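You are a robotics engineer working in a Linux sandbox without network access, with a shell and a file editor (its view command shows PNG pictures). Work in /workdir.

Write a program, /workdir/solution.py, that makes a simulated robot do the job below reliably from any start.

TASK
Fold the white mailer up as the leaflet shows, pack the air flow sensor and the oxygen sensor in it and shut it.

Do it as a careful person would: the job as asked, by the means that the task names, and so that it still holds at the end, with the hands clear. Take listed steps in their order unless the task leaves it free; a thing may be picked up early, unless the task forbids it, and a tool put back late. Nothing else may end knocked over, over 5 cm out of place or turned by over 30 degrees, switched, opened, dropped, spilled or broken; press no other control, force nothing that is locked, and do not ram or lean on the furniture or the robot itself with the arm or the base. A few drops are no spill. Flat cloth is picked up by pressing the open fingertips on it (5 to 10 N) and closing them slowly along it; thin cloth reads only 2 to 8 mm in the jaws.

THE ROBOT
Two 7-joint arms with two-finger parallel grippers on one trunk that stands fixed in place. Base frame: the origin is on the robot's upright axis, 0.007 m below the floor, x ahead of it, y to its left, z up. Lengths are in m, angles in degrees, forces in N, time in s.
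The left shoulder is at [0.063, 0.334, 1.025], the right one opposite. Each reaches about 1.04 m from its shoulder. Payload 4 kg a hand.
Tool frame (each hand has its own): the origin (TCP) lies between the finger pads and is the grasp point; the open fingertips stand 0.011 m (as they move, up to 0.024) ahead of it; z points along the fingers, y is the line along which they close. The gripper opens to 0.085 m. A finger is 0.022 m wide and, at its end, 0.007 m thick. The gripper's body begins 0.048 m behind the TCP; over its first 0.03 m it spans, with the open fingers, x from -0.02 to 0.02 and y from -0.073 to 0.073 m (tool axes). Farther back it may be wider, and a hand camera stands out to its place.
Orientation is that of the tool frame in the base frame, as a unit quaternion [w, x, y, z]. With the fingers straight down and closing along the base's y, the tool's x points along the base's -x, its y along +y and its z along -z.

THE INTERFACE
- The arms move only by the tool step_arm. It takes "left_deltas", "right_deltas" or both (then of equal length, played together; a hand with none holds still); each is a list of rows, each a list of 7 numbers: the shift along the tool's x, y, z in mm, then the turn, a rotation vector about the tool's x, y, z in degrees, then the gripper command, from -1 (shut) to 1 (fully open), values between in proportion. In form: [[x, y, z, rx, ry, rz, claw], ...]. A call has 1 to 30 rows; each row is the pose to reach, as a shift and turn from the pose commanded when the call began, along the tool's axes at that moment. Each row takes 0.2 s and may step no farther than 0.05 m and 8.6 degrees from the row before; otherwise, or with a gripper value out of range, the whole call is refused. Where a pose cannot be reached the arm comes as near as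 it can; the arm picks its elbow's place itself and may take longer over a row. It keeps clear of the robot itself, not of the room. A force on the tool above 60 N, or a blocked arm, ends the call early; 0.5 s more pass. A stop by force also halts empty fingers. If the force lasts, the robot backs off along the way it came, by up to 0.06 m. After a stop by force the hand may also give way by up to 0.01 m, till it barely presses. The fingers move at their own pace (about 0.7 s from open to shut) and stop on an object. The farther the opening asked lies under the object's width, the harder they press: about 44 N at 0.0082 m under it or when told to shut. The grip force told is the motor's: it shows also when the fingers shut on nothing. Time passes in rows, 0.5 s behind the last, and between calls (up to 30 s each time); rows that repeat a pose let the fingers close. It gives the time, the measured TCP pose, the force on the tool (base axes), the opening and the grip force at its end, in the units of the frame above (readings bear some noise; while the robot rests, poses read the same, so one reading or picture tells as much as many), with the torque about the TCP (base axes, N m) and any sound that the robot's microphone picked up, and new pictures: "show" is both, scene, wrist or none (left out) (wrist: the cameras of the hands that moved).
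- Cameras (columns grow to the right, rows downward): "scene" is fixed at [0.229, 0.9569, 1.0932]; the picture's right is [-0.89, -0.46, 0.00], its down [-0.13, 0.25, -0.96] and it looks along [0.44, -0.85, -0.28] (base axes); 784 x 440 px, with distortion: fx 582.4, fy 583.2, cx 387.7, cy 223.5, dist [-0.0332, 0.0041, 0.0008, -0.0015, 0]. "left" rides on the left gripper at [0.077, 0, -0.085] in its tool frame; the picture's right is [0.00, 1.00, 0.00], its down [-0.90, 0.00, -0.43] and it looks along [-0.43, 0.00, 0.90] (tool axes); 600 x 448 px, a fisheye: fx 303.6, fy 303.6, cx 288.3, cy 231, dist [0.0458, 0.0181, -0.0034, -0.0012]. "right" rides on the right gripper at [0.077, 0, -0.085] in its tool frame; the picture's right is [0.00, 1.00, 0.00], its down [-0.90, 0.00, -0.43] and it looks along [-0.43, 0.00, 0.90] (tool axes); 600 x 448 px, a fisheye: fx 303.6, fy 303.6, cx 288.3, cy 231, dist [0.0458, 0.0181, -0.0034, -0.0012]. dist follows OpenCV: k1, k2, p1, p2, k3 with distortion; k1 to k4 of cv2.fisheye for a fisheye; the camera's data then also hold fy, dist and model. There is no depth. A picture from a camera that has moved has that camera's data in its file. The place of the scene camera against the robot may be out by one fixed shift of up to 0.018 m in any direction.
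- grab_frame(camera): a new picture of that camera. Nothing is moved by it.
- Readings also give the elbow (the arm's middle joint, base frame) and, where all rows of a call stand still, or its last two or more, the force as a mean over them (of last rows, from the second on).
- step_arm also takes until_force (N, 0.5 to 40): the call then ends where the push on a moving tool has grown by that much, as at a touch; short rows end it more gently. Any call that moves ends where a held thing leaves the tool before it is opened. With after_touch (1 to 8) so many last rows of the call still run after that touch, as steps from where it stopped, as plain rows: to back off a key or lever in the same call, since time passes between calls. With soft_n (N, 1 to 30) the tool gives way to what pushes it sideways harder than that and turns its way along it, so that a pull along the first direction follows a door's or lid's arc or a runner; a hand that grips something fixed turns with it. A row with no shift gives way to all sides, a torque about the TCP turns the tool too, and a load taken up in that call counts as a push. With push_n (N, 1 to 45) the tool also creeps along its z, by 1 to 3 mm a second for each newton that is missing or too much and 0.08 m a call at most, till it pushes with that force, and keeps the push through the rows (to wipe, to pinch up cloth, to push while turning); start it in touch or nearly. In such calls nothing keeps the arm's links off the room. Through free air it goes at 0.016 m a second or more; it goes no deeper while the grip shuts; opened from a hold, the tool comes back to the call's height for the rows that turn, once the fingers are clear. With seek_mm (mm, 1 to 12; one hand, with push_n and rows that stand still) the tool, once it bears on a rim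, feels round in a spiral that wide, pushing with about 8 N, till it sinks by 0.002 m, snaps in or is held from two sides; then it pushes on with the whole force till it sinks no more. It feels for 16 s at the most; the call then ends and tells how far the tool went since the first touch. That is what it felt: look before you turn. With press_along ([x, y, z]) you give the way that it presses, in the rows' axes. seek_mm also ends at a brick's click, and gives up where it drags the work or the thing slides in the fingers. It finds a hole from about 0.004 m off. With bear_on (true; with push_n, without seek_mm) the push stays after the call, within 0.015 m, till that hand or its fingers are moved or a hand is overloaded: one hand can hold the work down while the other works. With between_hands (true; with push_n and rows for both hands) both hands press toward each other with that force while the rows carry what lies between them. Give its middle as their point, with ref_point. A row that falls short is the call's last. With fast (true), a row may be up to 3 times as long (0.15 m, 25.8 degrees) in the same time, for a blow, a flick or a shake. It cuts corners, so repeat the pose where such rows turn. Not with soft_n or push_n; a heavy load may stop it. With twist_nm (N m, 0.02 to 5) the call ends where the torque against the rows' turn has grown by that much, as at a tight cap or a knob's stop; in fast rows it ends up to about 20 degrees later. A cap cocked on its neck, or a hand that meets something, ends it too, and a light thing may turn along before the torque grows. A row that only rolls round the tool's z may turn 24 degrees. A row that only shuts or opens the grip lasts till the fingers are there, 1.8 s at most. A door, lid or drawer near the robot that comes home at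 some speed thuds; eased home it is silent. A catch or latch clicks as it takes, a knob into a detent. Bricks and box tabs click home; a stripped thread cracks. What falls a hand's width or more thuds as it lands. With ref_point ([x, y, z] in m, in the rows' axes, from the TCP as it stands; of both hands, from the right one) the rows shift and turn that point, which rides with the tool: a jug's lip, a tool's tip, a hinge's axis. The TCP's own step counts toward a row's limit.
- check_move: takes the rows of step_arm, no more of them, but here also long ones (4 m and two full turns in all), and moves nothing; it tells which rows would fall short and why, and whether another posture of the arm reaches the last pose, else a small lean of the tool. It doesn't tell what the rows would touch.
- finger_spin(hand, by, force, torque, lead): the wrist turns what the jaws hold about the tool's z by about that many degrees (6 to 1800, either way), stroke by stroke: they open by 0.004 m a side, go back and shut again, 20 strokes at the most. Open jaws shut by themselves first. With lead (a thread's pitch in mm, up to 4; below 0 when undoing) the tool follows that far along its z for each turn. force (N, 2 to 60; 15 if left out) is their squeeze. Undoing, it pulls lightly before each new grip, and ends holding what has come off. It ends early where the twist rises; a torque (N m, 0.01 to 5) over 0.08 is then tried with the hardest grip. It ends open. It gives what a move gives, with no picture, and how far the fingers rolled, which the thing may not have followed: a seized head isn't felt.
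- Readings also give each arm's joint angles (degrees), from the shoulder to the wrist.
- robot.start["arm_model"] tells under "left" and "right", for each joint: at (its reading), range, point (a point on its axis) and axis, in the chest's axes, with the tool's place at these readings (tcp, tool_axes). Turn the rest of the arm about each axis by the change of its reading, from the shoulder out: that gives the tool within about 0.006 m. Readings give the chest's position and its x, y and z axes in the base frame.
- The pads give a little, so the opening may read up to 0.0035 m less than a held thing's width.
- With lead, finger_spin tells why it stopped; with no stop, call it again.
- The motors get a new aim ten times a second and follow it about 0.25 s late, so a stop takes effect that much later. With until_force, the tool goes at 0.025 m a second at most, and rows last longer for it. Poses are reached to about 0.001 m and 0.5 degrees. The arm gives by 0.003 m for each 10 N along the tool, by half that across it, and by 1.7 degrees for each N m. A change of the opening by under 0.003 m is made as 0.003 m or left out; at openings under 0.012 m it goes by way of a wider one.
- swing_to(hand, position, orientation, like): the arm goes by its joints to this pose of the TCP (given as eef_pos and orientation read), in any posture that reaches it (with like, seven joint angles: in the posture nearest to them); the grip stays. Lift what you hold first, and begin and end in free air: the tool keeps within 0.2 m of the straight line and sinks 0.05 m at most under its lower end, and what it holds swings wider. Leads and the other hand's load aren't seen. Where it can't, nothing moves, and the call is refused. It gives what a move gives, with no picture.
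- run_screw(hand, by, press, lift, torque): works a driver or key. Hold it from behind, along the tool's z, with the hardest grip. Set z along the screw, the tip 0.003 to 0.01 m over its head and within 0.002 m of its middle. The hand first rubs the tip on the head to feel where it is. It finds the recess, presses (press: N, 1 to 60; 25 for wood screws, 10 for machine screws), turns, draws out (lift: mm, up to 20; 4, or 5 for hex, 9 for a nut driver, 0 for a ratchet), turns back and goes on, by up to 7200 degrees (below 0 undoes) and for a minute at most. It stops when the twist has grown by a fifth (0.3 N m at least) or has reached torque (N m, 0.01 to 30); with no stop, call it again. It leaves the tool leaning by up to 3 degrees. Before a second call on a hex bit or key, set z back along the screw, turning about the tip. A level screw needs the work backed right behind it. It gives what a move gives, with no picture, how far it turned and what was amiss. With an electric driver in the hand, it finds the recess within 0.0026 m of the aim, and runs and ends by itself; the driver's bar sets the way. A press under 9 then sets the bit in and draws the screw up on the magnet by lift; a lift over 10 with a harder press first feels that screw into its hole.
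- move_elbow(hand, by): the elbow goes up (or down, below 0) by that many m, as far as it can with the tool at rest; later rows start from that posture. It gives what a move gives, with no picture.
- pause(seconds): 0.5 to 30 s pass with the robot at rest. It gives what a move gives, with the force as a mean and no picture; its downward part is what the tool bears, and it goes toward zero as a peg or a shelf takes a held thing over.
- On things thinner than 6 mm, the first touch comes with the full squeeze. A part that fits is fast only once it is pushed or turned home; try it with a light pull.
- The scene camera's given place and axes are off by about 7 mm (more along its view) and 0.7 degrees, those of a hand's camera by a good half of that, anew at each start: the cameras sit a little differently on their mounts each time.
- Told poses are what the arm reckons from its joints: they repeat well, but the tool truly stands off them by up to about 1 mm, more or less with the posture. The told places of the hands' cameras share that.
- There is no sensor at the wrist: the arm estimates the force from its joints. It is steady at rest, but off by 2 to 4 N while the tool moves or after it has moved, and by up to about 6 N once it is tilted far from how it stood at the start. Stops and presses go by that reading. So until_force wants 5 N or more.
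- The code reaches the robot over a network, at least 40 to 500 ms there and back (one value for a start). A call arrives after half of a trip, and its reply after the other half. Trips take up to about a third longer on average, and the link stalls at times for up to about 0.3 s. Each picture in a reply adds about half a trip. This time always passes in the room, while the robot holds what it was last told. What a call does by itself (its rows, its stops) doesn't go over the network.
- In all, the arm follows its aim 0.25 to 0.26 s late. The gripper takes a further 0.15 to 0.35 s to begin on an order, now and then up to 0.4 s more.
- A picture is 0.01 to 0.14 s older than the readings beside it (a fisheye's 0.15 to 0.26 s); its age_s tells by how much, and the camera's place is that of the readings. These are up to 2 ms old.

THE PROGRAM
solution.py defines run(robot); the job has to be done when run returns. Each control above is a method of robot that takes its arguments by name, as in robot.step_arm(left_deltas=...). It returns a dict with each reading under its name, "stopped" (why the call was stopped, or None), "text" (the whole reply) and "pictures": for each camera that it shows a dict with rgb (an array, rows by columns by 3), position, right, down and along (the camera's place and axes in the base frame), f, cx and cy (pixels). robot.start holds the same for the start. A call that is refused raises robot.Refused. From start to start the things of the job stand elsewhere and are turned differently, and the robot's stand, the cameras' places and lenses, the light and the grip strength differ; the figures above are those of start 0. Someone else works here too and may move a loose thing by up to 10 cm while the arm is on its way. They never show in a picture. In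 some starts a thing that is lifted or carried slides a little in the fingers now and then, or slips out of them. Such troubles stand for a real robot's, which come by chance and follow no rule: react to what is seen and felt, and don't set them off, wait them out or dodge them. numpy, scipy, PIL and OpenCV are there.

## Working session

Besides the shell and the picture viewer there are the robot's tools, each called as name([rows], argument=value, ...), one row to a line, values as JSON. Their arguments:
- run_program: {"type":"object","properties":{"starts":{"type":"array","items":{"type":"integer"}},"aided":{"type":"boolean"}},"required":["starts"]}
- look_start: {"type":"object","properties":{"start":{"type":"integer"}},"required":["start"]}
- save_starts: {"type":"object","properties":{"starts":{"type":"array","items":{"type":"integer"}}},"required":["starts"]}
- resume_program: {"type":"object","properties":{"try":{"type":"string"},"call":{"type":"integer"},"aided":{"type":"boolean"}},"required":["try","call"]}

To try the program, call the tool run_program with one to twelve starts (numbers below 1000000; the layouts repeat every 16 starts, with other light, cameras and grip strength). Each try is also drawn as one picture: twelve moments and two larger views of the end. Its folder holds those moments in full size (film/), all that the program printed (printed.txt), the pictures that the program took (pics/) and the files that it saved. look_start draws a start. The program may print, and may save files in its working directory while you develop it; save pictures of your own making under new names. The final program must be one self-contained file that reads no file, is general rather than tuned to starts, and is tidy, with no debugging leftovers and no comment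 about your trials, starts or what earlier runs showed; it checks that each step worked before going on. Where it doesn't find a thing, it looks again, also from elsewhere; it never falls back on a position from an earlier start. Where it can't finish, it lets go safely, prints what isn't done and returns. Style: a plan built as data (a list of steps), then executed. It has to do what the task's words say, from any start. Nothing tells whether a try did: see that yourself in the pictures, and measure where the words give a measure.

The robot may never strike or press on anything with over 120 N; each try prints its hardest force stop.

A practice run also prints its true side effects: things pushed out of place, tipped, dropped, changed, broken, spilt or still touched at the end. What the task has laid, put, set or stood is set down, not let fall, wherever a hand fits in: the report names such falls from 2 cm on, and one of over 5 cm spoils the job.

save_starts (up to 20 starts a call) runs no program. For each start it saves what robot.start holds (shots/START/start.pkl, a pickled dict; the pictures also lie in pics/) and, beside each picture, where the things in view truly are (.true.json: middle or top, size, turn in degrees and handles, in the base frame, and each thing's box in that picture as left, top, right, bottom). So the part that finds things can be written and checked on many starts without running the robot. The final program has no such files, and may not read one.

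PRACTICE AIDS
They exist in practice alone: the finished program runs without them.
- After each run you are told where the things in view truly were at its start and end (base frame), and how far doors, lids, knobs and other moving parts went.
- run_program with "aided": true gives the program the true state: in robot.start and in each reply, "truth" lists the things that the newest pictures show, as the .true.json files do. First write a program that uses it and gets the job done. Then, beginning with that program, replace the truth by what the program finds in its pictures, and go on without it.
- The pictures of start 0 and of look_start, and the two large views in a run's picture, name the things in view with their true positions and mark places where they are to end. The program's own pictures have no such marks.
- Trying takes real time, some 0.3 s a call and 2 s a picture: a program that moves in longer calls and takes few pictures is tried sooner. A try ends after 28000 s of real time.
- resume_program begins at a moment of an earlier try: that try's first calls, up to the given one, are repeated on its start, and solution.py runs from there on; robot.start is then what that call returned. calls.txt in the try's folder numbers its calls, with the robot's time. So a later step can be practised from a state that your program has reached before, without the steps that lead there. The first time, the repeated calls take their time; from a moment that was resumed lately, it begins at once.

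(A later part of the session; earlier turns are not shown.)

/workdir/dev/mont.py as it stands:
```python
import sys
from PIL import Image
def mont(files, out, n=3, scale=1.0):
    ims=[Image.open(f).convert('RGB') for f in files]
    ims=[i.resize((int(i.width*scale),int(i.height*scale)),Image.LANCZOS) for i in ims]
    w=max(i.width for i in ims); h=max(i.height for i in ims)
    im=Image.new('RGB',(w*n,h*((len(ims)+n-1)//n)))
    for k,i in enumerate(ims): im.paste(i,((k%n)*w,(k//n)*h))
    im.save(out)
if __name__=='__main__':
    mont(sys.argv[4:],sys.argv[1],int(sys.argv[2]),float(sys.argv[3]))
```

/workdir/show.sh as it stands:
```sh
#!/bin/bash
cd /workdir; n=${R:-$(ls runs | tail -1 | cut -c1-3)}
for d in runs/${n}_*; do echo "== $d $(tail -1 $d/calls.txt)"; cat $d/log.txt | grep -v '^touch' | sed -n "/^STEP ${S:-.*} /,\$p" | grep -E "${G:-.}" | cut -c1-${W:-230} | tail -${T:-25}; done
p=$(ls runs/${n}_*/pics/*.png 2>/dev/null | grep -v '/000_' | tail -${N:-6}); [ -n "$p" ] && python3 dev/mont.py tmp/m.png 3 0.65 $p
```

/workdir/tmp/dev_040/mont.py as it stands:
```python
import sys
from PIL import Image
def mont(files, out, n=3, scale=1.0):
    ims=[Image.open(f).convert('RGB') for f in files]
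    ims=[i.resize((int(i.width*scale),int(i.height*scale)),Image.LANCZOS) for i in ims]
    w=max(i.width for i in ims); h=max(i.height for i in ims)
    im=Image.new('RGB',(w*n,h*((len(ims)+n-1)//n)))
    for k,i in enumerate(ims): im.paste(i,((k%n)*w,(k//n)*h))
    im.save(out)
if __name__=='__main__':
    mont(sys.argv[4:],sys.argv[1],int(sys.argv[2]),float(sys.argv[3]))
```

run_program(starts=[3,5,8,9,10,12,13,14,15], aided=true)

```text
start 3: the program ran to its end; ended at 806 s after 437 calls; force stops 0; side effects: none; picture: runs/042_start3/film.png
truly, at the start (base frame, m): white mailer middle [0.634, -0.245, 0.746], turned 151.0 degrees; air flow sensor middle [0.749, -0.493, 0.753], turned 176.0 degrees; white mailer inside top [0.632, -0.249, 0.747], turned 151.0 degrees; oxygen sensor middle [0.716, 0.068, 0.755], turned -27.0 degrees; white mailer tuck flap middle [0.52, -0.45, 0.746], turned to -0.0 degrees (shut 90.0, open 0.0); white mailer right lid wing middle [0.475, -0.34, 0.746], turned to 0.0 degrees (shut 90.0, open 0.0); white mailer lid middle [0.556, -0.385, 0.746], turned to -0.0 degrees (shut 90.0, open 0.0); white mailer right front ear middle [0.582, -0.126, 0.746], turned to -0.0 degrees (shut 90.0, open 0.0); white mailer right back ear middle [0.506, -0.265, 0.746], turned to 0.0 degrees (shut 90.0, open 0.0); white mailer right inner wall middle [0.479, -0.16, 0.746], turned to -0.0 degrees (shut 90.0, open 0.0); white mailer back wall middle [0.594, -0.316, 0.746], turned to -0.0 degrees (shut 90.0, open 0.0); white mailer right wall top middle [0.507, -0.175, 0.746], turned to -0.0 degrees (shut 90.0, open 0.0); white mailer left lid wing middle [0.637, -0.43, 0.746], turned to 0.0 degrees (shut 90.0,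 open 0.0); white mailer right outer wall middle [0.535, -0.191, 0.746], turned to -0.0 degrees (shut 90.0, open 0.0); white mailer front wall middle [0.672, -0.175, 0.746], turned to 0.0 degrees (shut 90.0, open 0.0); white mailer left back ear middle [0.685, -0.364, 0.746], turned to 0.0 degrees (shut 90.0, open 0.0)
truly, at the end (base frame, m): white mailer middle [0.586, -0.003, 0.746], turned -90.0 degrees; air flow sensor middle [0.656, -0.572, 0.753], turned -165.0 degrees; white mailer inside top [0.59, -0.003, 0.747], turned -90.0 degrees; oxygen sensor middle [0.7, 0.354, 0.755], turned -37.0 degrees; white mailer left wall top middle [0.587, 0.116, 0.795], turned to 46.2 degrees (shut 90.0, open 0.0); white mailer right lid wing middle [0.66, -0.096, 0.851], turned to -1.2 degrees (shut 90.0, open 0.0); white mailer left lid wing middle [0.662, 0.09, 0.851], turned to -1.2 degrees (shut 90.0, open 0.0); white mailer left inner wall middle [0.587, 0.088, 0.807], turned to 64.3 degrees (shut 90.0, open 0.0); white mailer right inner wall middle [0.585, -0.179, 0.746], turned to 0.4 degrees (shut 90.0, open 0.0); white mailer right wall top middle [0.585, -0.148, 0.746], turned to 0.5 degrees (shut 90.0, open 0.0); white mailer left outer wall middle [0.587, 0.099, 0.769], turned to 52.0 degrees (shut 90.0, open 0.0); white mailer left front ear middle [0.552, 0.079, 0.777], turned to 86.7 degrees (shut 90.0, open 0.0); white mailer left back ear middle [0.622, 0.079, 0.777], turned to 85.1 degrees (shut 90.0, open 0.0); white mailer right back ear middle [0.621, -0.085, 0.777], turned to 84.9 degrees (shut 90.0, open 0.0); white mailer right front ear middle [0.551, -0.084, 0.777], turned to 85.7 degrees (shut 90.0, open 0.0); white mailer right outer wall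 middle [0.585, -0.115, 0.746], turned to 0.0 degrees (shut 90.0, open 0.0)
truly, parts that move: white mailer tuck flap turns from 90 (shut) to 0 (open) degrees: -0 at the start, -0 to 0.8 on the way, 0.7 at the end; white mailer right lid wing turns from 90 (shut) to 0 (open) degrees: 0 at the start, -1.3 to 10.8 on the way, -1.2 at the end; white mailer lid turns from 90 (shut) to 0 (open) degrees: -0 at the start, -0 to 10.3 on the way, -0 at the end; white mailer right front ear turns from 90 (shut) to 0 (open) degrees: -0 at the start, -1.5 to 145.6 on the way, 85.7 at the end; white mailer right back ear turns from 90 (shut) to 0 (open) degrees: 0 at the start, -1.4 to 144.6 on the way, 84.9 at the end; white mailer right inner wall turns from 90 (shut) to 0 (open) degrees: -0 at the start, -0 to 0.4 on the way, 0.4 at the end; white mailer back wall turns from 90 (shut) to 0 (open) degrees: -0 at the start, -0 to 89.4 on the way, 77.6 at the end; white mailer right wall top turns from 90 (shut) to 0 (open) degrees: -0 at the start, -0.3 to 0.6 on the way, 0.5 at the end
Trouble in the step 'roll the left side over its ears': the fingers did not get hold of the card
Trouble in the step 'roll the left side over its ears': the front and back wall do not come upright
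Trouble in the step 'roll the left side over its ears': the front and back wall do not come upright
Trouble in the step 'roll the left side over its ears': the front and back wall do not come upright

start 5: the program ran to its end; ended at 826 s after 376 calls; force stops 0; side effects: none; picture: runs/042_start5/film.png
truly, at the start (base frame, m): white mailer middle [0.534, -0.099, 0.751], turned -41.0 degrees; air flow sensor middle [0.585, -0.397, 0.759], turned -116.0 degrees; white mailer inside top [0.537, -0.096, 0.752], turned -41.0 degrees; oxygen sensor middle [0.795, 0.18, 0.76], turned 176.0 degrees; white mailer right front ear middle [0.56, -0.226, 0.751], turned to -0.0 degrees (shut 90.0, open 0.0); white mailer front wall middle [0.482, -0.16, 0.751], turned to 0.0 degrees (shut 90.0, open 0.0); white mailer right outer wall middle [0.62, -0.173, 0.751], turned to -0.0 degrees (shut 90.0, open 0.0); white mailer left front ear middle [0.405, -0.093, 0.751], turned to -0.0 degrees (shut 90.0, open 0.0); white mailer right wall top middle [0.644, -0.194, 0.751], turned to -0.0 degrees (shut 90.0, open 0.0); white mailer right inner wall middle [0.668, -0.214, 0.751], turned to -0.0 degrees (shut 90.0, open 0.0); white mailer left outer wall middle [0.449, -0.026, 0.751], turned to -0.0 degrees (shut 90.0, open 0.0); white mailer right back ear middle [0.664, -0.106, 0.751], turned to 0.0 degrees (shut 90.0, open 0.0); white mailer back wall middle [0.587, -0.038, 0.751], turned to -0.0 degrees (shut 90.0, open 0.0); white mailer left wall top middle [0.425, -0.005, 0.751], turned to -0.0 degrees (shut 90.0, open 0.0); white mailer left inner wall middle [0.401, 0.016, 0.751], turned to -0.0 degrees (shut 90.0, open 0.0)
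truly, at the end (base frame, m): white mailer middle [0.554, 0.001, 0.751], turned -91.0 degrees; white mailer right wall top middle [0.552, -0.08, 0.809], turned to 90.5 degrees (shut 90.0, open 0.0); white mailer left wall top middle [0.556, 0.081, 0.809], turned to 89.8 degrees (shut 90.0, open 0.0); white mailer right outer wall middle [0.552, -0.083, 0.78], turned to 89.5 degrees (shut 90.0, open 0.0); white mailer left outer wall middle [0.556, 0.084, 0.78], turned to 89.5 degrees (shut 90.0, open 0.0); white mailer right inner wall middle [0.552, -0.076, 0.781], turned to 88.7 degrees (shut 90.0, open 0.0); white mailer left inner wall middle [0.556, 0.077, 0.781], turned to 89.5 degrees (shut 90.0, open 0.0); white mailer right lid wing middle [0.553, -0.068, 0.786], turned to 98.4 degrees (shut 90.0, open 0.0); white mailer left lid wing middle [0.557, 0.07, 0.786], turned to 96.4 degrees (shut 90.0, open 0.0); white mailer lid middle [0.554, 0.001, 0.807], turned to 91.5 degrees (shut 90.0, open 0.0); white mailer back wall middle [0.605, -0.001, 0.78], turned to 91.0 degrees (shut 90.0, open 0.0); white mailer tuck flap middle [0.505, 0.002, 0.779], turned to 88.0 degrees (shut 90.0, open 0.0); white mailer front wall middle [0.502, 0.002, 0.78], turned to 89.3 degrees (shut 90.0, open 0.0); leaflet middle [0.964, -0.092, 0.882], turned -91.0 degrees
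truly, parts that move: white mailer right front ear turns from 90 (shut) to 0 (open) degrees: -0 at the start, -0 to 148.9 on the way, 89.4 at the end; white mailer front wall turns from 90 (shut) to 0 (open) degrees: 0 at the start, 0 to 131 on the way, 89.3 at the end; white mailer right outer wall turns from 90 (shut) to 0 (open) degrees: -0 at the start, -0 to 90.4 on the way, 89.5 at the end; white mailer left front ear turns from 90 (shut) to 0 (open) degrees: -0 at the start, -0 to 150.8 on the way, 89.4 at the end; white mailer right wall top turns from 90 (shut) to 0 (open) degrees: -0 at the start, -0.3 to 99 on the way, 90.5 at the end; white mailer right inner wall turns from 90 (shut) to 0 (open) degrees: -0 at the start, -0 to 105.4 on the way, 88.7 at the end; white mailer left outer wall turns from 90 (shut) to 0 (open) degrees: -0 at the start, -0 to 90.4 on the way, 89.5 at the end; white mailer right back ear turns from 90 (shut) to 0 (open) degrees: 0 at the start, -1 to 138.9 on the way, 89.4 at the end
Trouble in the step 'move the oxygen sensor out of the way': the oxygen sensor slipped out of the fingers

start 8: the program ran to its end; ended at 766 s after 358 calls; force stops 0; side effects: none; picture: runs/042_start8/film.png
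truly, at the start (base frame, m): white mailer middle [0.555, 0.162, 0.736], turned -109.0 degrees; air flow sensor middle [0.602, -0.17, 0.744], turned -92.0 degrees; white mailer inside top [0.559, 0.161, 0.738], turned -109.0 degrees; oxygen sensor middle [0.673, 0.428, 0.746], turned -34.0 degrees; white mailer left front ear middle [0.514, 0.284, 0.736], turned to -0.0 degrees (shut 90.0, open 0.0); white mailer left inner wall middle [0.613, 0.328, 0.736], turned to -0.0 degrees (shut 90.0, open 0.0); white mailer left wall top middle [0.603, 0.299, 0.736], turned to -0.0 degrees (shut 90.0, open 0.0); white mailer left outer wall middle [0.592, 0.268, 0.736], turned to -0.0 degrees (shut 90.0, open 0.0); white mailer right inner wall middle [0.498, -0.005, 0.736], turned to -0.0 degrees (shut 90.0, open 0.0); white mailer right wall top middle [0.508, 0.025, 0.736], turned to -0.0 degrees (shut 90.0, open 0.0); white mailer front wall middle [0.48, 0.188, 0.736], turned to 0.0 degrees (shut 90.0, open 0.0); white mailer right back ear middle [0.597, 0.039, 0.736], turned to 0.0 degrees (shut 90.0, open 0.0); white mailer right outer wall middle [0.519, 0.056, 0.736], turned to -0.0 degrees (shut 90.0, open 0.0); white mailer left back ear middle [0.664, 0.233, 0.736], turned to 0.0 degrees (shut 90.0, open 0.0); white mailer right lid wing middle [0.676, 0.022, 0.736], turned to 0.0 degrees (shut 90.0, open 0.0); white mailer right front ear middle [0.447, 0.091, 0.736], turned to -0.0 degrees (shut 90.0, open 0.0)
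truly, at the end (base frame, m): white mailer right wall top middle [0.54, -0.08, 0.794], turned to 87.3 degrees (shut 90.0, open 0.0); white mailer left wall top middle [0.54, 0.08, 0.794], turned to 90.2 degrees (shut 90.0, open 0.0); white mailer left outer wall middle [0.54, 0.083, 0.766], turned to 89.5 degrees (shut 90.0, open 0.0); white mailer right outer wall middle [0.54, -0.084, 0.766], turned to 89.5 degrees (shut 90.0, open 0.0); white mailer right inner wall middle [0.54, -0.077, 0.766], turned to 92.0 degrees (shut 90.0, open 0.0); white mailer left inner wall middle [0.54, 0.076, 0.766], turned to 89.1 degrees (shut 90.0, open 0.0); white mailer left lid wing middle [0.541, 0.069, 0.771], turned to 96.9 degrees (shut 90.0, open 0.0); white mailer right lid wing middle [0.541, -0.07, 0.771], turned to 96.9 degrees (shut 90.0, open 0.0); white mailer lid middle [0.54, 0.0, 0.792], turned to 91.4 degrees (shut 90.0, open 0.0); white mailer back wall middle [0.591, 0.0, 0.765], turned to 91.1 degrees (shut 90.0, open 0.0); white mailer front wall middle [0.488, 0.0, 0.765], turned to 89.3 degrees (shut 90.0, open 0.0); leaflet middle [0.944, 0.222, 0.867], turned -80.0 degrees
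truly, parts that move: white mailer left front ear turns from 90 (shut) to 0 (open) degrees: -0 at the start, -0 to 148.3 on the way, 89.4 at the end; white mailer left inner wall turns from 90 (shut) to 0 (open) degrees: -0 at the start, -0 to 106.3 on the way, 89.1 at the end; white mailer left wall top turns from 90 (shut) to 0 (open) degrees: -0 at the start, -0.3 to 99.2 on the way, 90.2 at the end; white mailer left outer wall turns from 90 (shut) to 0 (open) degrees: -0 at the start, -0 to 90.4 on the way, 89.5 at the end; white mailer right inner wall turns from 90 (shut) to 0 (open) degrees: -0 at the start, -0 to 106.5 on the way, 92 at the end; white mailer right wall top turns from 90 (shut) to 0 (open) degrees: -0 at the start, -0.2 to 99.4 on the way, 87.3 at the end; white mailer front wall turns from 90 (shut) to 0 (open) degrees: 0 at the start, 0 to 134.1 on the way, 89.3 at the end; white mailer right back ear turns from 90 (shut) to 0 (open) degrees: 0 at the start, -1.4 to 141.7 on the way, 89.5 at the end

start 9: the program ran to its end; ended at 821 s after 408 calls; force stops 0; side effects: none; picture: runs/042_start9/film.png
truly, at the start (base frame, m): white mailer middle [0.604, -0.086, 0.744], turned -96.0 degrees; air flow sensor middle [0.765, -0.347, 0.752], turned -22.0 degrees; white mailer inside top [0.608, -0.087, 0.746], turned -96.0 degrees; oxygen sensor middle [0.649, 0.308, 0.754], turned 1.0 degrees; white mailer right inner wall middle [0.585, -0.262, 0.744], turned to -0.0 degrees (shut 90.0, open 0.0); white mailer right wall top middle [0.589, -0.23, 0.744], turned to -0.0 degrees (shut 90.0, open 0.0); white mailer right outer wall middle [0.592, -0.198, 0.744], turned to -0.0 degrees (shut 90.0, open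 0.0); white mailer right front ear middle [0.515, -0.18, 0.744], turned to -0.0 degrees (shut 90.0, open 0.0); white mailer right back ear middle [0.672, -0.196, 0.744], turned to 0.0 degrees (shut 90.0, open 0.0); white mailer front wall middle [0.524, -0.078, 0.744], turned to 0.0 degrees (shut 90.0, open 0.0); white mailer right lid wing middle [0.753, -0.195, 0.744], turned to 0.0 degrees (shut 90.0, open 0.0); white mailer back wall middle [0.684, -0.095, 0.744], turned to -0.0 degrees (shut 90.0, open 0.0); white mailer lid middle [0.763, -0.103, 0.744], turned to -0.0 degrees (shut 90.0, open 0.0); white mailer left inner wall middle [0.622, 0.089, 0.744], turned to -0.0 degrees (shut 90.0, open 0.0); white mailer left front ear middle [0.536, 0.024, 0.744], turned to -0.0 degrees (shut 90.0, open 0.0); white mailer left wall top middle [0.619, 0.058, 0.744], turned to -0.0 degrees (shut 90.0, open 0.0)
truly, at the end (base frame, m): white mailer right wall top middle [0.558, -0.082, 0.802], turned to 91.7 degrees (shut 90.0, open 0.0); white mailer left wall top middle [0.557, 0.078, 0.803], turned to 89.5 degrees (shut 90.0, open 0.0); white mailer right outer wall middle [0.558, -0.086, 0.774], turned to 89.5 degrees (shut 90.0, open 0.0); white mailer left outer wall middle [0.557, 0.081, 0.774], turned to 89.5 degrees (shut 90.0, open 0.0); white mailer right inner wall middle [0.558, -0.079, 0.774], turned to 87.6 degrees (shut 90.0, open 0.0); white mailer right lid wing middle [0.559, -0.072, 0.779], turned to 95.1 degrees (shut 90.0, open 0.0); white mailer left inner wall middle [0.557, 0.074, 0.774], turned to 89.8 degrees (shut 90.0, open 0.0); white mailer left lid wing middle [0.558, 0.068, 0.779], turned to 95.6 degrees (shut 90.0, open 0.0); white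 mailer lid middle [0.558, -0.002, 0.8], turned to 91.5 degrees (shut 90.0, open 0.0); white mailer back wall middle [0.608, -0.002, 0.774], turned to 91.0 degrees (shut 90.0, open 0.0); white mailer tuck flap middle [0.509, -0.003, 0.773], turned to 88.0 degrees (shut 90.0, open 0.0); white mailer front wall middle [0.506, -0.003, 0.773], turned to 89.4 degrees (shut 90.0, open 0.0); leaflet middle [0.95, 0.1, 0.876], turned -81.0 degrees
truly, parts that move: white mailer right inner wall turns from 90 (shut) to 0 (open) degrees: -0 at the start, -0 to 105 on the way, 87.6 at the end; white mailer right wall top turns from 90 (shut) to 0 (open) degrees: -0 at the start, -0.2 to 99.4 on the way, 91.7 at the end; white mailer right outer wall turns from 90 (shut) to 0 (open) degrees: -0 at the start, -0 to 90.4 on the way, 89.5 at the end; white mailer right front ear turns from 90 (shut) to 0 (open) degrees: -0 at the start, -0 to 145.6 on the way, 89.4 at the end; white mailer right back ear turns from 90 (shut) to 0 (open) degrees: 0 at the start, -1.1 to 143.5 on the way, 89.4 at the end; white mailer front wall turns from 90 (shut) to 0 (open) degrees: 0 at the start, 0 to 134.1 on the way, 89.4 at the end; white mailer right lid wing turns from 90 (shut) to 0 (open) degrees: 0 at the start, -1.2 to 162 on the way, 95.1 at the end; white mailer back wall turns from 90 (shut) to 0 (open) degrees: -0 at the start, -0 to 92.7 on the way, 91 at the end

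start 10: the program ran to its end; ended at 794 s after 405 calls; force stops 0; side effects: none; picture: runs/042_start10/film.png
truly, at the start (base frame, m): white mailer middle [0.7, -0.111, 0.749], turned 112.0 degrees; air flow sensor middle [0.7, -0.383, 0.757], turned -119.0 degrees; white mailer inside top [0.696, -0.112, 0.75], turned 112.0 degrees; oxygen sensor middle [0.653, 0.222, 0.758], turned 70.0 degrees; white mailer left lid wing middle [0.588, -0.258, 0.749], turned to 0.0 degrees (shut 90.0, open 0.0); white mailer tuck flap middle [0.483, -0.2, 0.749], turned to -0.0 degrees (shut 90.0, open 0.0); white mailer lid middle [0.552, -0.172, 0.749], turned to -0.0 degrees (shut 90.0, open 0.0); white mailer left back ear middle [0.666, -0.236, 0.749], turned to 0.0 degrees (shut 90.0, open 0.0); white mailer back wall middle [0.625, -0.142, 0.749], turned to -0.0 degrees (shut 90.0, open 0.0); white mailer left wall top middle [0.755, -0.245, 0.749], turned to -0.0 degrees (shut 90.0, open 0.0); white mailer left outer wall middle [0.743, -0.215, 0.749], turned to -0.0 degrees (shut 90.0, open 0.0); white mailer left inner wall middle [0.767, -0.274, 0.749], turned to -0.0 degrees (shut 90.0, open 0.0); white mailer right lid wing middle [0.517, -0.086, 0.749], turned to 0.0 degrees (shut 90.0, open 0.0); white mailer right back ear middle [0.588, -0.046, 0.749], turned to 0.0 degrees (shut 90.0, open 0.0); white mailer left front ear middle [0.812, -0.176, 0.749], turned to -0.0 degrees (shut 90.0, open 0.0); white mailer right inner wall middle [0.633, 0.052, 0.749], turned to -0.0 degrees (shut 90.0, open 0.0)
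truly, at the end (base frame, m): white mailer right wall top middle [0.562, -0.081, 0.807], turned to 89.8 degrees (shut 90.0, open 0.0); white mailer left wall top middle [0.559, 0.08, 0.807], turned to 88.4 degrees (shut 90.0, open 0.0); white mailer right outer wall middle [0.562, -0.084, 0.778], turned to 89.5 degrees (shut 90.0, open 0.0); white mailer left outer wall middle [0.559, 0.083, 0.778], turned to 89.5 degrees (shut 90.0, open 0.0); white mailer right inner wall middle [0.562, -0.077, 0.779], turned to 89.5 degrees (shut 90.0, open 0.0); white mailer left inner wall middle [0.559, 0.076, 0.779], turned to 90.9 degrees (shut 90.0, open 0.0); white mailer right lid wing middle [0.563, -0.07, 0.784], turned to 96.9 degrees (shut 90.0, open 0.0); white mailer left lid wing middle [0.56, 0.069, 0.784], turned to 97.8 degrees (shut 90.0, open 0.0); white mailer lid middle [0.561, 0.0, 0.805], turned to 91.4 degrees (shut 90.0, open 0.0); white mailer back wall middle [0.611, 0.0, 0.778], turned to 91.2 degrees (shut 90.0, open 0.0); white mailer front wall middle [0.509, -0.001, 0.777], turned to 89.2 degrees (shut 90.0, open 0.0)
truly, parts that move: white mailer left lid wing turns from 90 (shut) to 0 (open) degrees: 0 at the start, 0 to 164.7 on the way, 97.8 at the end; white mailer tuck flap turns from 90 (shut) to 0 (open) degrees: -0 at the start, -0 to 116 on the way, 88.2 at the end; white mailer lid turns from 90 (shut) to 0 (open) degrees: -0 at the start, -0.9 to 91.4 on the way, 91.4 at the end; white mailer left back ear turns from 90 (shut) to 0 (open) degrees: 0 at the start, -1.3 to 147.5 on the way, 89.5 at the end; white mailer back wall turns from 90 (shut) to 0 (open) degrees: -0 at the start, -0 to 91.2 on the way, 91.2 at the end; white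 mailer left wall top turns from 90 (shut) to 0 (open) degrees: -0 at the start, -0.3 to 99.5 on the way, 88.4 at the end; white mailer left outer wall turns from 90 (shut) to 0 (open) degrees: -0 at the start, -0.1 to 90.4 on the way, 89.5 at the end; white mailer left inner wall turns from 90 (shut) to 0 (open) degrees: -0 at the start, -0 to 108.2 on the way, 90.9 at the end

start 12: the program ran to its end; ended at 894 s after 431 calls; force stops 0; side effects: none; picture: runs/042_start12/film.png
truly, at the start (base frame, m): white mailer middle [0.633, 0.043, 0.744], turned 144.0 degrees; air flow sensor middle [0.767, -0.412, 0.751], turned -71.0 degrees; white mailer inside top [0.63, 0.04, 0.745], turned 144.0 degrees; oxygen sensor middle [0.49, 0.348, 0.753], turned -9.0 degrees; white mailer right inner wall middle [0.49, 0.146, 0.744], turned to -0.0 degrees (shut 90.0, open 0.0); white mailer right wall top middle [0.515, 0.128, 0.744], turned to -0.0 degrees (shut 90.0, open 0.0); white mailer right front ear middle [0.596, 0.167, 0.744], turned to -0.0 degrees (shut 90.0, open 0.0); white mailer right outer wall middle [0.541, 0.109, 0.744], turned to -0.0 degrees (shut 90.0, open 0.0); white mailer tuck flap middle [0.496, -0.147, 0.744], turned to -0.0 degrees (shut 90.0, open 0.0); white mailer right back ear middle [0.503, 0.039, 0.744], turned to 0.0 degrees (shut 90.0, open 0.0); white mailer right lid wing middle [0.464, -0.032, 0.744], turned to 0.0 degrees (shut 90.0, open 0.0); white mailer lid middle [0.54, -0.086, 0.744], turned to -0.0 degrees (shut 90.0, open 0.0); white mailer front wall middle [0.68, 0.108, 0.744], turned to 0.0 degrees (shut 90.0, open 0.0); white mailer left lid wing middle [0.615, -0.141, 0.744], turned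 to 0.0 degrees (shut 90.0, open 0.0); white mailer back wall middle [0.586, -0.022, 0.744], turned to -0.0 degrees (shut 90.0, open 0.0); white mailer left back ear middle [0.67, -0.081, 0.744], turned to 0.0 degrees (shut 90.0, open 0.0)
truly, at the end (base frame, m): white mailer left wall top middle [0.552, 0.08, 0.802], turned to 88.8 degrees (shut 90.0, open 0.0); white mailer right wall top middle [0.552, -0.08, 0.802], turned to 90.7 degrees (shut 90.0, open 0.0); white mailer left outer wall middle [0.552, 0.084, 0.773], turned to 89.5 degrees (shut 90.0, open 0.0); white mailer right outer wall middle [0.552, -0.083, 0.773], turned to 89.5 degrees (shut 90.0, open 0.0); white mailer left inner wall middle [0.552, 0.077, 0.774], turned to 90.5 degrees (shut 90.0, open 0.0); white mailer left lid wing middle [0.553, 0.07, 0.779], turned to 95.8 degrees (shut 90.0, open 0.0); white mailer right inner wall middle [0.552, -0.076, 0.773], turned to 88.6 degrees (shut 90.0, open 0.0); white mailer right lid wing middle [0.553, -0.069, 0.779], turned to 96.6 degrees (shut 90.0, open 0.0); white mailer lid middle [0.553, 0.0, 0.799], turned to 91.5 degrees (shut 90.0, open 0.0); white mailer back wall middle [0.603, 0.0, 0.773], turned to 91.0 degrees (shut 90.0, open 0.0); white mailer front wall middle [0.5, 0.0, 0.772], turned to 89.4 degrees (shut 90.0, open 0.0)
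truly, parts that move: white mailer right inner wall turns from 90 (shut) to 0 (open) degrees: -0 at the start, -0 to 107.3 on the way, 88.6 at the end; white mailer right wall top turns from 90 (shut) to 0 (open) degrees: -0 at the start, -0.2 to 99.6 on the way, 90.7 at the end; white mailer right front ear turns from 90 (shut) to 0 (open) degrees: -0 at the start, -0.7 to 145.6 on the way, 89.4 at the end; white mailer right outer wall turns from 90 (shut) to 0 (open) degrees: -0 at the start, -0 to 90.4 on the way, 89.5 at the end; white mailer tuck flap turns from 90 (shut) to 0 (open) degrees: -0 at the start, -0 to 112.4 on the way, 88 at the end; white mailer right back ear turns from 90 (shut) to 0 (open) degrees: 0 at the start, -1.1 to 139.5 on the way, 89.4 at the end; white mailer right lid wing turns from 90 (shut) to 0 (open) degrees: 0 at the start, -1.2 to 162.8 on the way, 96.6 at the end; white mailer lid turns from 90 (shut) to 0 (open) degrees: -0 at the start, -1.3 to 91.5 on the way, 91.5 at the end

start 13: the program ran to its end; ended at 889 s after 388 calls; force stops 0; side effects: none; picture: runs/042_start13/film.png
truly, at the start (base frame, m): white mailer middle [0.622, -0.294, 0.733], turned -9.0 degrees; air flow sensor middle [0.546, -0.469, 0.741], turned 123.0 degrees; white mailer inside top [0.622, -0.291, 0.735], turned -9.0 degrees; oxygen sensor middle [0.637, 0.16, 0.743], turned 47.0 degrees; white mailer left lid wing middle [0.556, -0.122, 0.733], turned to 0.0 degrees (shut 90.0, open 0.0); white mailer left front ear middle [0.508, -0.356, 0.733], turned to -0.0 degrees (shut 90.0, open 0.0); white mailer left back ear middle [0.533, -0.2, 0.733], turned to 0.0 degrees (shut 90.0, open 0.0); white mailer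 left inner wall middle [0.448, -0.266, 0.733], turned to -0.0 degrees (shut 90.0, open 0.0); white mailer left wall top middle [0.479, -0.271, 0.733], turned to -0.0 degrees (shut 90.0, open 0.0); white mailer left outer wall middle [0.511, -0.276, 0.733], turned to -0.0 degrees (shut 90.0, open 0.0); white mailer front wall middle [0.609, -0.374, 0.733], turned to 0.0 degrees (shut 90.0, open 0.0); white mailer tuck flap middle [0.66, -0.063, 0.733], turned to -0.0 degrees (shut 90.0, open 0.0); white mailer lid middle [0.648, -0.137, 0.733], turned to -0.0 degrees (shut 90.0, open 0.0); white mailer back wall middle [0.635, -0.215, 0.733], turned to -0.0 degrees (shut 90.0, open 0.0); white mailer right front ear middle [0.71, -0.389, 0.733], turned to -0.0 degrees (shut 90.0, open 0.0)
truly, at the end (base frame, m): white mailer left wall top middle [0.551, 0.08, 0.791], turned to 89.5 degrees (shut 90.0, open 0.0); white mailer right wall top middle [0.555, -0.08, 0.791], turned to 88.1 degrees (shut 90.0, open 0.0); white mailer left outer wall middle [0.551, 0.084, 0.763], turned to 89.5 degrees (shut 90.0, open 0.0); white mailer right outer wall middle [0.555, -0.083, 0.763], turned to 89.5 degrees (shut 90.0, open 0.0); white mailer left inner wall middle [0.552, 0.077, 0.763], turned to 89.8 degrees (shut 90.0, open 0.0); white mailer right inner wall middle [0.555, -0.076, 0.763], turned to 91.2 degrees (shut 90.0, open 0.0); white mailer right lid wing middle [0.556, -0.069, 0.768], turned to 97.8 degrees (shut 90.0, open 0.0); white mailer lid middle [0.554, 0.0, 0.789], turned to 91.5 degrees (shut 90.0, open 0.0); white mailer back wall middle [0.604, 0.001, 0.762], turned to 91.1 degrees (shut 90.0, open 0.0); white mailer front wall middle [0.501, -0.001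, 0.762], turned to 89.3 degrees (shut 90.0, open 0.0)
truly, parts that move: white mailer left lid wing turns from 90 (shut) to 0 (open) degrees: 0 at the start, 0 to 167.3 on the way, 99.5 at the end; white mailer left front ear turns from 90 (shut) to 0 (open) degrees: -0 at the start, -3 to 149.4 on the way, 89.4 at the end; white mailer left back ear turns from 90 (shut) to 0 (open) degrees: 0 at the start, -1.4 to 148 on the way, 89.4 at the end; white mailer left inner wall turns from 90 (shut) to 0 (open) degrees: -0 at the start, -0 to 107.5 on the way, 89.8 at the end; white mailer left wall top turns from 90 (shut) to 0 (open) degrees: -0 at the start, -0.2 to 99 on the way, 89.5 at the end; white mailer left outer wall turns from 90 (shut) to 0 (open) degrees: -0 at the start, -0 to 90.4 on the way, 89.5 at the end; white mailer front wall turns from 90 (shut) to 0 (open) degrees: 0 at the start, 0 to 136 on the way, 89.3 at the end; white mailer tuck flap turns from 90 (shut) to 0 (open) degrees: -0 at the start, -0 to 116.2 on the way, 88 at the end

start 14: the program ran to its end; ended at 881 s after 400 calls; force stops 0; side effects: none; picture: runs/042_start14/film.png
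truly, at the start (base frame, m): white mailer middle [0.642, -0.181, 0.734], turned 31.0 degrees; air flow sensor middle [0.74, -0.378, 0.742], turned 105.0 degrees; white mailer inside top [0.64, -0.178, 0.736], turned 31.0 degrees; oxygen sensor middle [0.703, 0.193, 0.744], turned -160.0 degrees; white mailer tuck flap middle [0.52, 0.019, 0.734], turned to -0.0 degrees (shut 90.0, open 0.0); white mailer lid middle [0.559, -0.045, 0.734], turned to -0.0 degrees (shut 90.0, open 0.0); white mailer left lid wing middle [0.479, -0.093, 0.734], turned to 0.0 degrees (shut 90.0, open 0.0); white mailer right lid wing middle [0.638, 0.004, 0.734], turned to 0.0 degrees (shut 90.0, open 0.0); white mailer left inner wall middle [0.492, -0.273, 0.734], turned to -0.0 degrees (shut 90.0, open 0.0); white mailer left wall top middle [0.518, -0.256, 0.734], turned to -0.0 degrees (shut 90.0, open 0.0); white mailer left front ear middle [0.596, -0.302, 0.734], turned to -0.0 degrees (shut 90.0, open 0.0); white mailer back wall middle [0.6, -0.112, 0.734], turned to -0.0 degrees (shut 90.0, open 0.0); white mailer left back ear middle [0.513, -0.167, 0.734], turned to 0.0 degrees (shut 90.0, open 0.0); white mailer left outer wall middle [0.546, -0.24, 0.734], turned to -0.0 degrees (shut 90.0, open 0.0); white mailer right back ear middle [0.688, -0.06, 0.734], turned to 0.0 degrees (shut 90.0, open 0.0); white mailer front wall middle [0.684, -0.249, 0.734], turned to 0.0 degrees (shut 90.0, open 0.0)
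truly, at the end (base frame, m): white mailer left wall top middle [0.555, 0.079, 0.793], turned to 85.7 degrees (shut 90.0, open 0.0); white mailer right wall top middle [0.558, -0.081, 0.792], turned to 89.4 degrees (shut 90.0, open 0.0); white mailer left outer wall middle [0.555, 0.082, 0.764], turned to 89.5 degrees (shut 90.0, open 0.0); white mailer right outer wall middle [0.558, -0.085, 0.764], turned to 89.5 degrees (shut 90.0, open 0.0); white mailer left inner wall middle [0.555, 0.075, 0.765], turned to 93.6 degrees (shut 90.0, open 0.0); white mailer right inner wall middle [0.558, -0.078, 0.764], turned to 89.9 degrees (shut 90.0, open 0.0); white mailer right lid wing middle [0.559, -0.071, 0.769], turned to 96.3 degrees (shut 90.0, open 0.0); white mailer lid middle [0.557, -0.001, 0.79], turned to 91.4 degrees (shut 90.0, open 0.0); white mailer back wall middle [0.607, 0.0, 0.763], turned to 91.2 degrees (shut 90.0, open 0.0); white mailer front wall middle [0.504, -0.002, 0.763], turned to 89.2 degrees (shut 90.0, open 0.0)
truly, parts that move: white mailer tuck flap turns from 90 (shut) to 0 (open) degrees: -0 at the start, -0 to 114.1 on the way, 88.1 at the end; white mailer lid turns from 90 (shut) to 0 (open) degrees: -0 at the start, -0.9 to 91.4 on the way, 91.4 at the end; white mailer left lid wing turns from 90 (shut) to 0 (open) degrees: 0 at the start, 0 to 165.3 on the way, 98.1 at the end; white mailer right lid wing turns from 90 (shut) to 0 (open) degrees: 0 at the start, -1.1 to 163.2 on the way, 96.3 at the end; white mailer left inner wall turns from 90 (shut) to 0 (open) degrees: -0 at the start, -0 to 107.8 on the way, 93.6 at the end; white mailer left wall top turns from 90 (shut) to 0 (open) degrees: -0 at the start, -0.3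 to 96.9 on the way, 85.7 at the end; white mailer left front ear turns from 90 (shut) to 0 (open) degrees: -0 at the start, -0.3 to 147.2 on the way, 89.4 at the end; white mailer back wall turns from 90 (shut) to 0 (open) degrees: -0 at the start, -0 to 91.2 on the way, 91.2 at the end

start 15: the program ran to its end; ended at 747 s after 389 calls; force stops 0; side effects: none; picture: runs/042_start15/film.png
truly, at the start (base frame, m): white mailer middle [0.633, 0.034, 0.734], turned 174.0 degrees; air flow sensor middle [0.579, -0.407, 0.742], turned -94.0 degrees; white mailer inside top [0.633, 0.03, 0.736], turned 174.0 degrees; oxygen sensor middle [0.662, 0.229, 0.744], turned -103.0 degrees; white mailer right front ear middle [0.54, 0.124, 0.734], turned to -0.0 degrees (shut 90.0, open 0.0); white mailer right outer wall middle [0.521, 0.046, 0.734], turned to -0.0 degrees (shut 90.0, open 0.0); white mailer right wall top middle [0.489, 0.05, 0.734], turned to -0.0 degrees (shut 90.0, open 0.0); white mailer right inner wall middle [0.458, 0.053, 0.734], turned to -0.0 degrees (shut 90.0, open 0.0); white mailer front wall middle [0.642, 0.114, 0.734], turned to 0.0 degrees (shut 90.0, open 0.0); white mailer right back ear middle [0.523, -0.034, 0.734], turned to 0.0 degrees (shut 90.0, open 0.0); white mailer back wall middle [0.624, -0.046, 0.734], turned to -0.0 degrees (shut 90.0, open 0.0); white mailer left front ear middle [0.743, 0.101, 0.734], turned to -0.0 degrees (shut 90.0, open 0.0); white mailer tuck flap middle [0.608, -0.199, 0.734], turned to -0.0 degrees (shut 90.0, open 0.0); white mailer right lid wing middle [0.523, -0.115, 0.734], turned to 0.0 degrees (shut 90.0, open 0.0); white mailer left outer wall middle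 [0.745, 0.022, 0.734], turned to -0.0 degrees (shut 90.0, open 0.0); white mailer lid middle [0.616, -0.125, 0.734], turned to -0.0 degrees (shut 90.0, open 0.0)
truly, at the end (base frame, m): white mailer right wall top middle [0.551, -0.078, 0.793], turned to 87.0 degrees (shut 90.0, open 0.0); white mailer left wall top middle [0.549, 0.082, 0.793], turned to 87.0 degrees (shut 90.0, open 0.0); white mailer right outer wall middle [0.551, -0.081, 0.764], turned to 89.5 degrees (shut 90.0, open 0.0); white mailer left outer wall middle [0.549, 0.086, 0.764], turned to 89.5 degrees (shut 90.0, open 0.0); white mailer right inner wall middle [0.551, -0.074, 0.765], turned to 92.3 degrees (shut 90.0, open 0.0); white mailer left inner wall middle [0.549, 0.078, 0.765], turned to 92.2 degrees (shut 90.0, open 0.0); white mailer right lid wing middle [0.552, -0.067, 0.769], turned to 96.8 degrees (shut 90.0, open 0.0); white mailer left lid wing middle [0.55, 0.072, 0.769], turned to 96.4 degrees (shut 90.0, open 0.0); white mailer lid middle [0.55, 0.002, 0.79], turned to 91.5 degrees (shut 90.0, open 0.0); white mailer back wall middle [0.601, 0.003, 0.764], turned to 91.1 degrees (shut 90.0, open 0.0); white mailer front wall middle [0.498, 0.001, 0.763], turned to 89.3 degrees (shut 90.0, open 0.0)
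truly, parts that move: white mailer right front ear turns from 90 (shut) to 0 (open) degrees: -0 at the start, -1.9 to 145.9 on the way, 89.4 at the end; white mailer right outer wall turns from 90 (shut) to 0 (open) degrees: -0 at the start, -0 to 90.4 on the way, 89.5 at the end; white mailer right wall top turns from 90 (shut) to 0 (open) degrees: -0 at the start, -0.2 to 99.3 on the way, 87 at the end; white mailer right inner wall turns from 90 (shut) to 0 (open) degrees: -0 at the start, -0 to 107.1 on the way, 92.3 at the end; white mailer front wall turns from 90 (shut) to 0 (open) degrees: 0 at the start, 0 to 135.3 on the way, 89.3 at the end; white mailer right back ear turns from 90 (shut) to 0 (open) degrees: 0 at the start, -1.4 to 145.3 on the way, 89.4 at the end; white mailer back wall turns from 90 (shut) to 0 (open) degrees: -0 at the start, -0 to 91.1 on the way, 91.1 at the end; white mailer left front ear turns from 90 (shut) to 0 (open) degrees: -0 at the start, -1.9 to 147.6 on the way, 89.4 at the end
```

```bash
cd /workdir && G='TROUBLE|FAILED|ALL DONE' W=200 T=6 ./show.sh
```

```text
== runs/042_start10 405 793.8 s step_arm
ALL DONE 793.8
== runs/042_start12 431 893.4 s step_arm
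ALL DONE 893.4
== runs/042_start13 388 888.7 s step_arm
ALL DONE 888.7
== runs/042_start14 400 880.8 s step_arm
ALL DONE 880.8
== runs/042_start15 389 747.1 s step_arm
ALL DONE 747.1
== runs/042_start3 437 806.2 s grab_frame
  peek TROUBLE the fingers did not get hold of the card #26 t=459.7 L[ 1.2 -3.7 -2.5] R[ 0.9 -0.8 -0.6] box [551.7   1.2 745.8] -90.3 t0 F=90 B=89 eLF=90 eRF=89 eLB=90 eRB=89 Lo=90 Lt=71 Li=107 Ro=1 w
  peek TROUBLE the front and back wall do not come upright #36 t=587.7 L[ 3.1 -2.7 -2.2] R[ 1.7 -2.4  0.3] box [553.   -3.3 745.8] -90.0 t0 eLF=86 eRF=86 eLB=85 eRB=85 Lo=52 Lt=53 Li=62 wL=-1 wR=-1
  peek TROUBLE the front and back wall do not come upright #46 t=696.0 L[ 2.  -3.2 -1. ] R[ 2.8 -2.4 -1.3] box [567.4  -1.8 745.8] -89.8 t0 eLF=87 eRF=86 eLB=85 eRB=85 Lo=52 Lt=46 Li=64 wL=-1 wR=-1
  peek TROUBLE the front and back wall do not come upright #56 t=806.1 L[ 2.3 -2.9 -2.7] R[ 0.6 -3.1 -1.3] box [586.1  -2.8 745.8] -90.5 t0 eLF=87 eRF=86 eLB=85 eRB=85 Lo=52 Lt=46 Li=64 wL=-1 wR=-1
FAILED
== runs/042_start5 376 826.1 s step_arm
  peek TROUBLE the oxygen sensor slipped out of the fingers #5 t=66.3 L[-0.1 -1.2  0.3] R[-0.9  0.6 -0.1] box [534.4 -99.3 751. ] -40.8 t0 
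ALL DONE 826.1
== runs/042_start8 358 766.3 s step_arm
ALL DONE 766.3
== runs/042_start9 408 820.6 s step_arm
ALL DONE 820.6
```

```bash
cd /workdir; ls; ls dev; wc -l dev/p*.py; cat mk.py; cat show.sh
```

```text
__pycache__
dev
mk.py
mk.sh
pics
runs
shots
show.sh
solution.py
start0
tmp
cam.py
dbg.py
dry.py
geo.py
hooks.py
kin.py
mont.py
old
p1_motion.py
p2_mailer.py
p3_sight.py
p4_bench.py
p5_paths.py
p6_push.py
p7_eyes.py
p8_job.py
vis.py
  320 dev/p1_motion.py
  126 dev/p2_mailer.py
  171 dev/p3_sight.py
  158 dev/p4_bench.py
  193 dev/p5_paths.py
   92 dev/p6_push.py
   80 dev/p7_eyes.py
  578 dev/p8_job.py
 1718 total
#!/usr/bin/env python3
"""mk.py [last=N] [peek=1] [from=RUN:STEP] [extra=file]"""
import sys,glob,base64,zlib,pickle,py_compile
o=dict(a.split('=') for a in sys.argv[1:]); st=''; first=0
if 'from' in o:
    run,first=o['from'].split(':'); raw=open(f'/workdir/runs/{run}/state{first}.pkl','rb').read(); st=base64.b64encode(zlib.compress(raw)).decode()
    t=pickle.loads(raw)['time']; L=[l.split() for l in open(f'/workdir/runs/{run}/calls.txt') if l[0].isdigit()]
    k=min(range(len(L)),key=lambda i:abs(float(L[i][1])-t)); print('resume',run,'call',L[k][0],L[k])
src=''.join(open(f).read() for f in sorted(glob.glob('/workdir/dev/p*.py'))+['/workdir/dev/dbg.py','/workdir/dev/hooks.py']+([o['extra']] if 'extra' in o else []))
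src+=f"\nSTRICT, FIRST, LAST, PEEK, STATE = {o.get('strict',0)}, {first}, {o.get('last',99)}, {o.get('peek',0)}, {st!r}\n"
open('/workdir/solution.py','w').write(src); py_compile.compile('/workdir/solution.py',doraise=True)
#!/bin/bash
cd /workdir; n=${R:-$(ls runs | tail -1 | cut -c1-3)}
for d in runs/${n}_*; do echo "== $d $(tail -1 $d/calls.txt)"; cat $d/log.txt | grep -v '^touch' | sed -n "/^STEP ${S:-.*} /,\$p" | grep -E "${G:-.}" | cut -c1-${W:-230} | tail -${T:-25}; done
p=$(ls runs/${n}_*/pics/*.png 2>/dev/null | grep -v '/000_' | tail -${N:-6}); [ -n "$p" ] && python3 dev/mont.py tmp/m.png 3 0.65 $p
```

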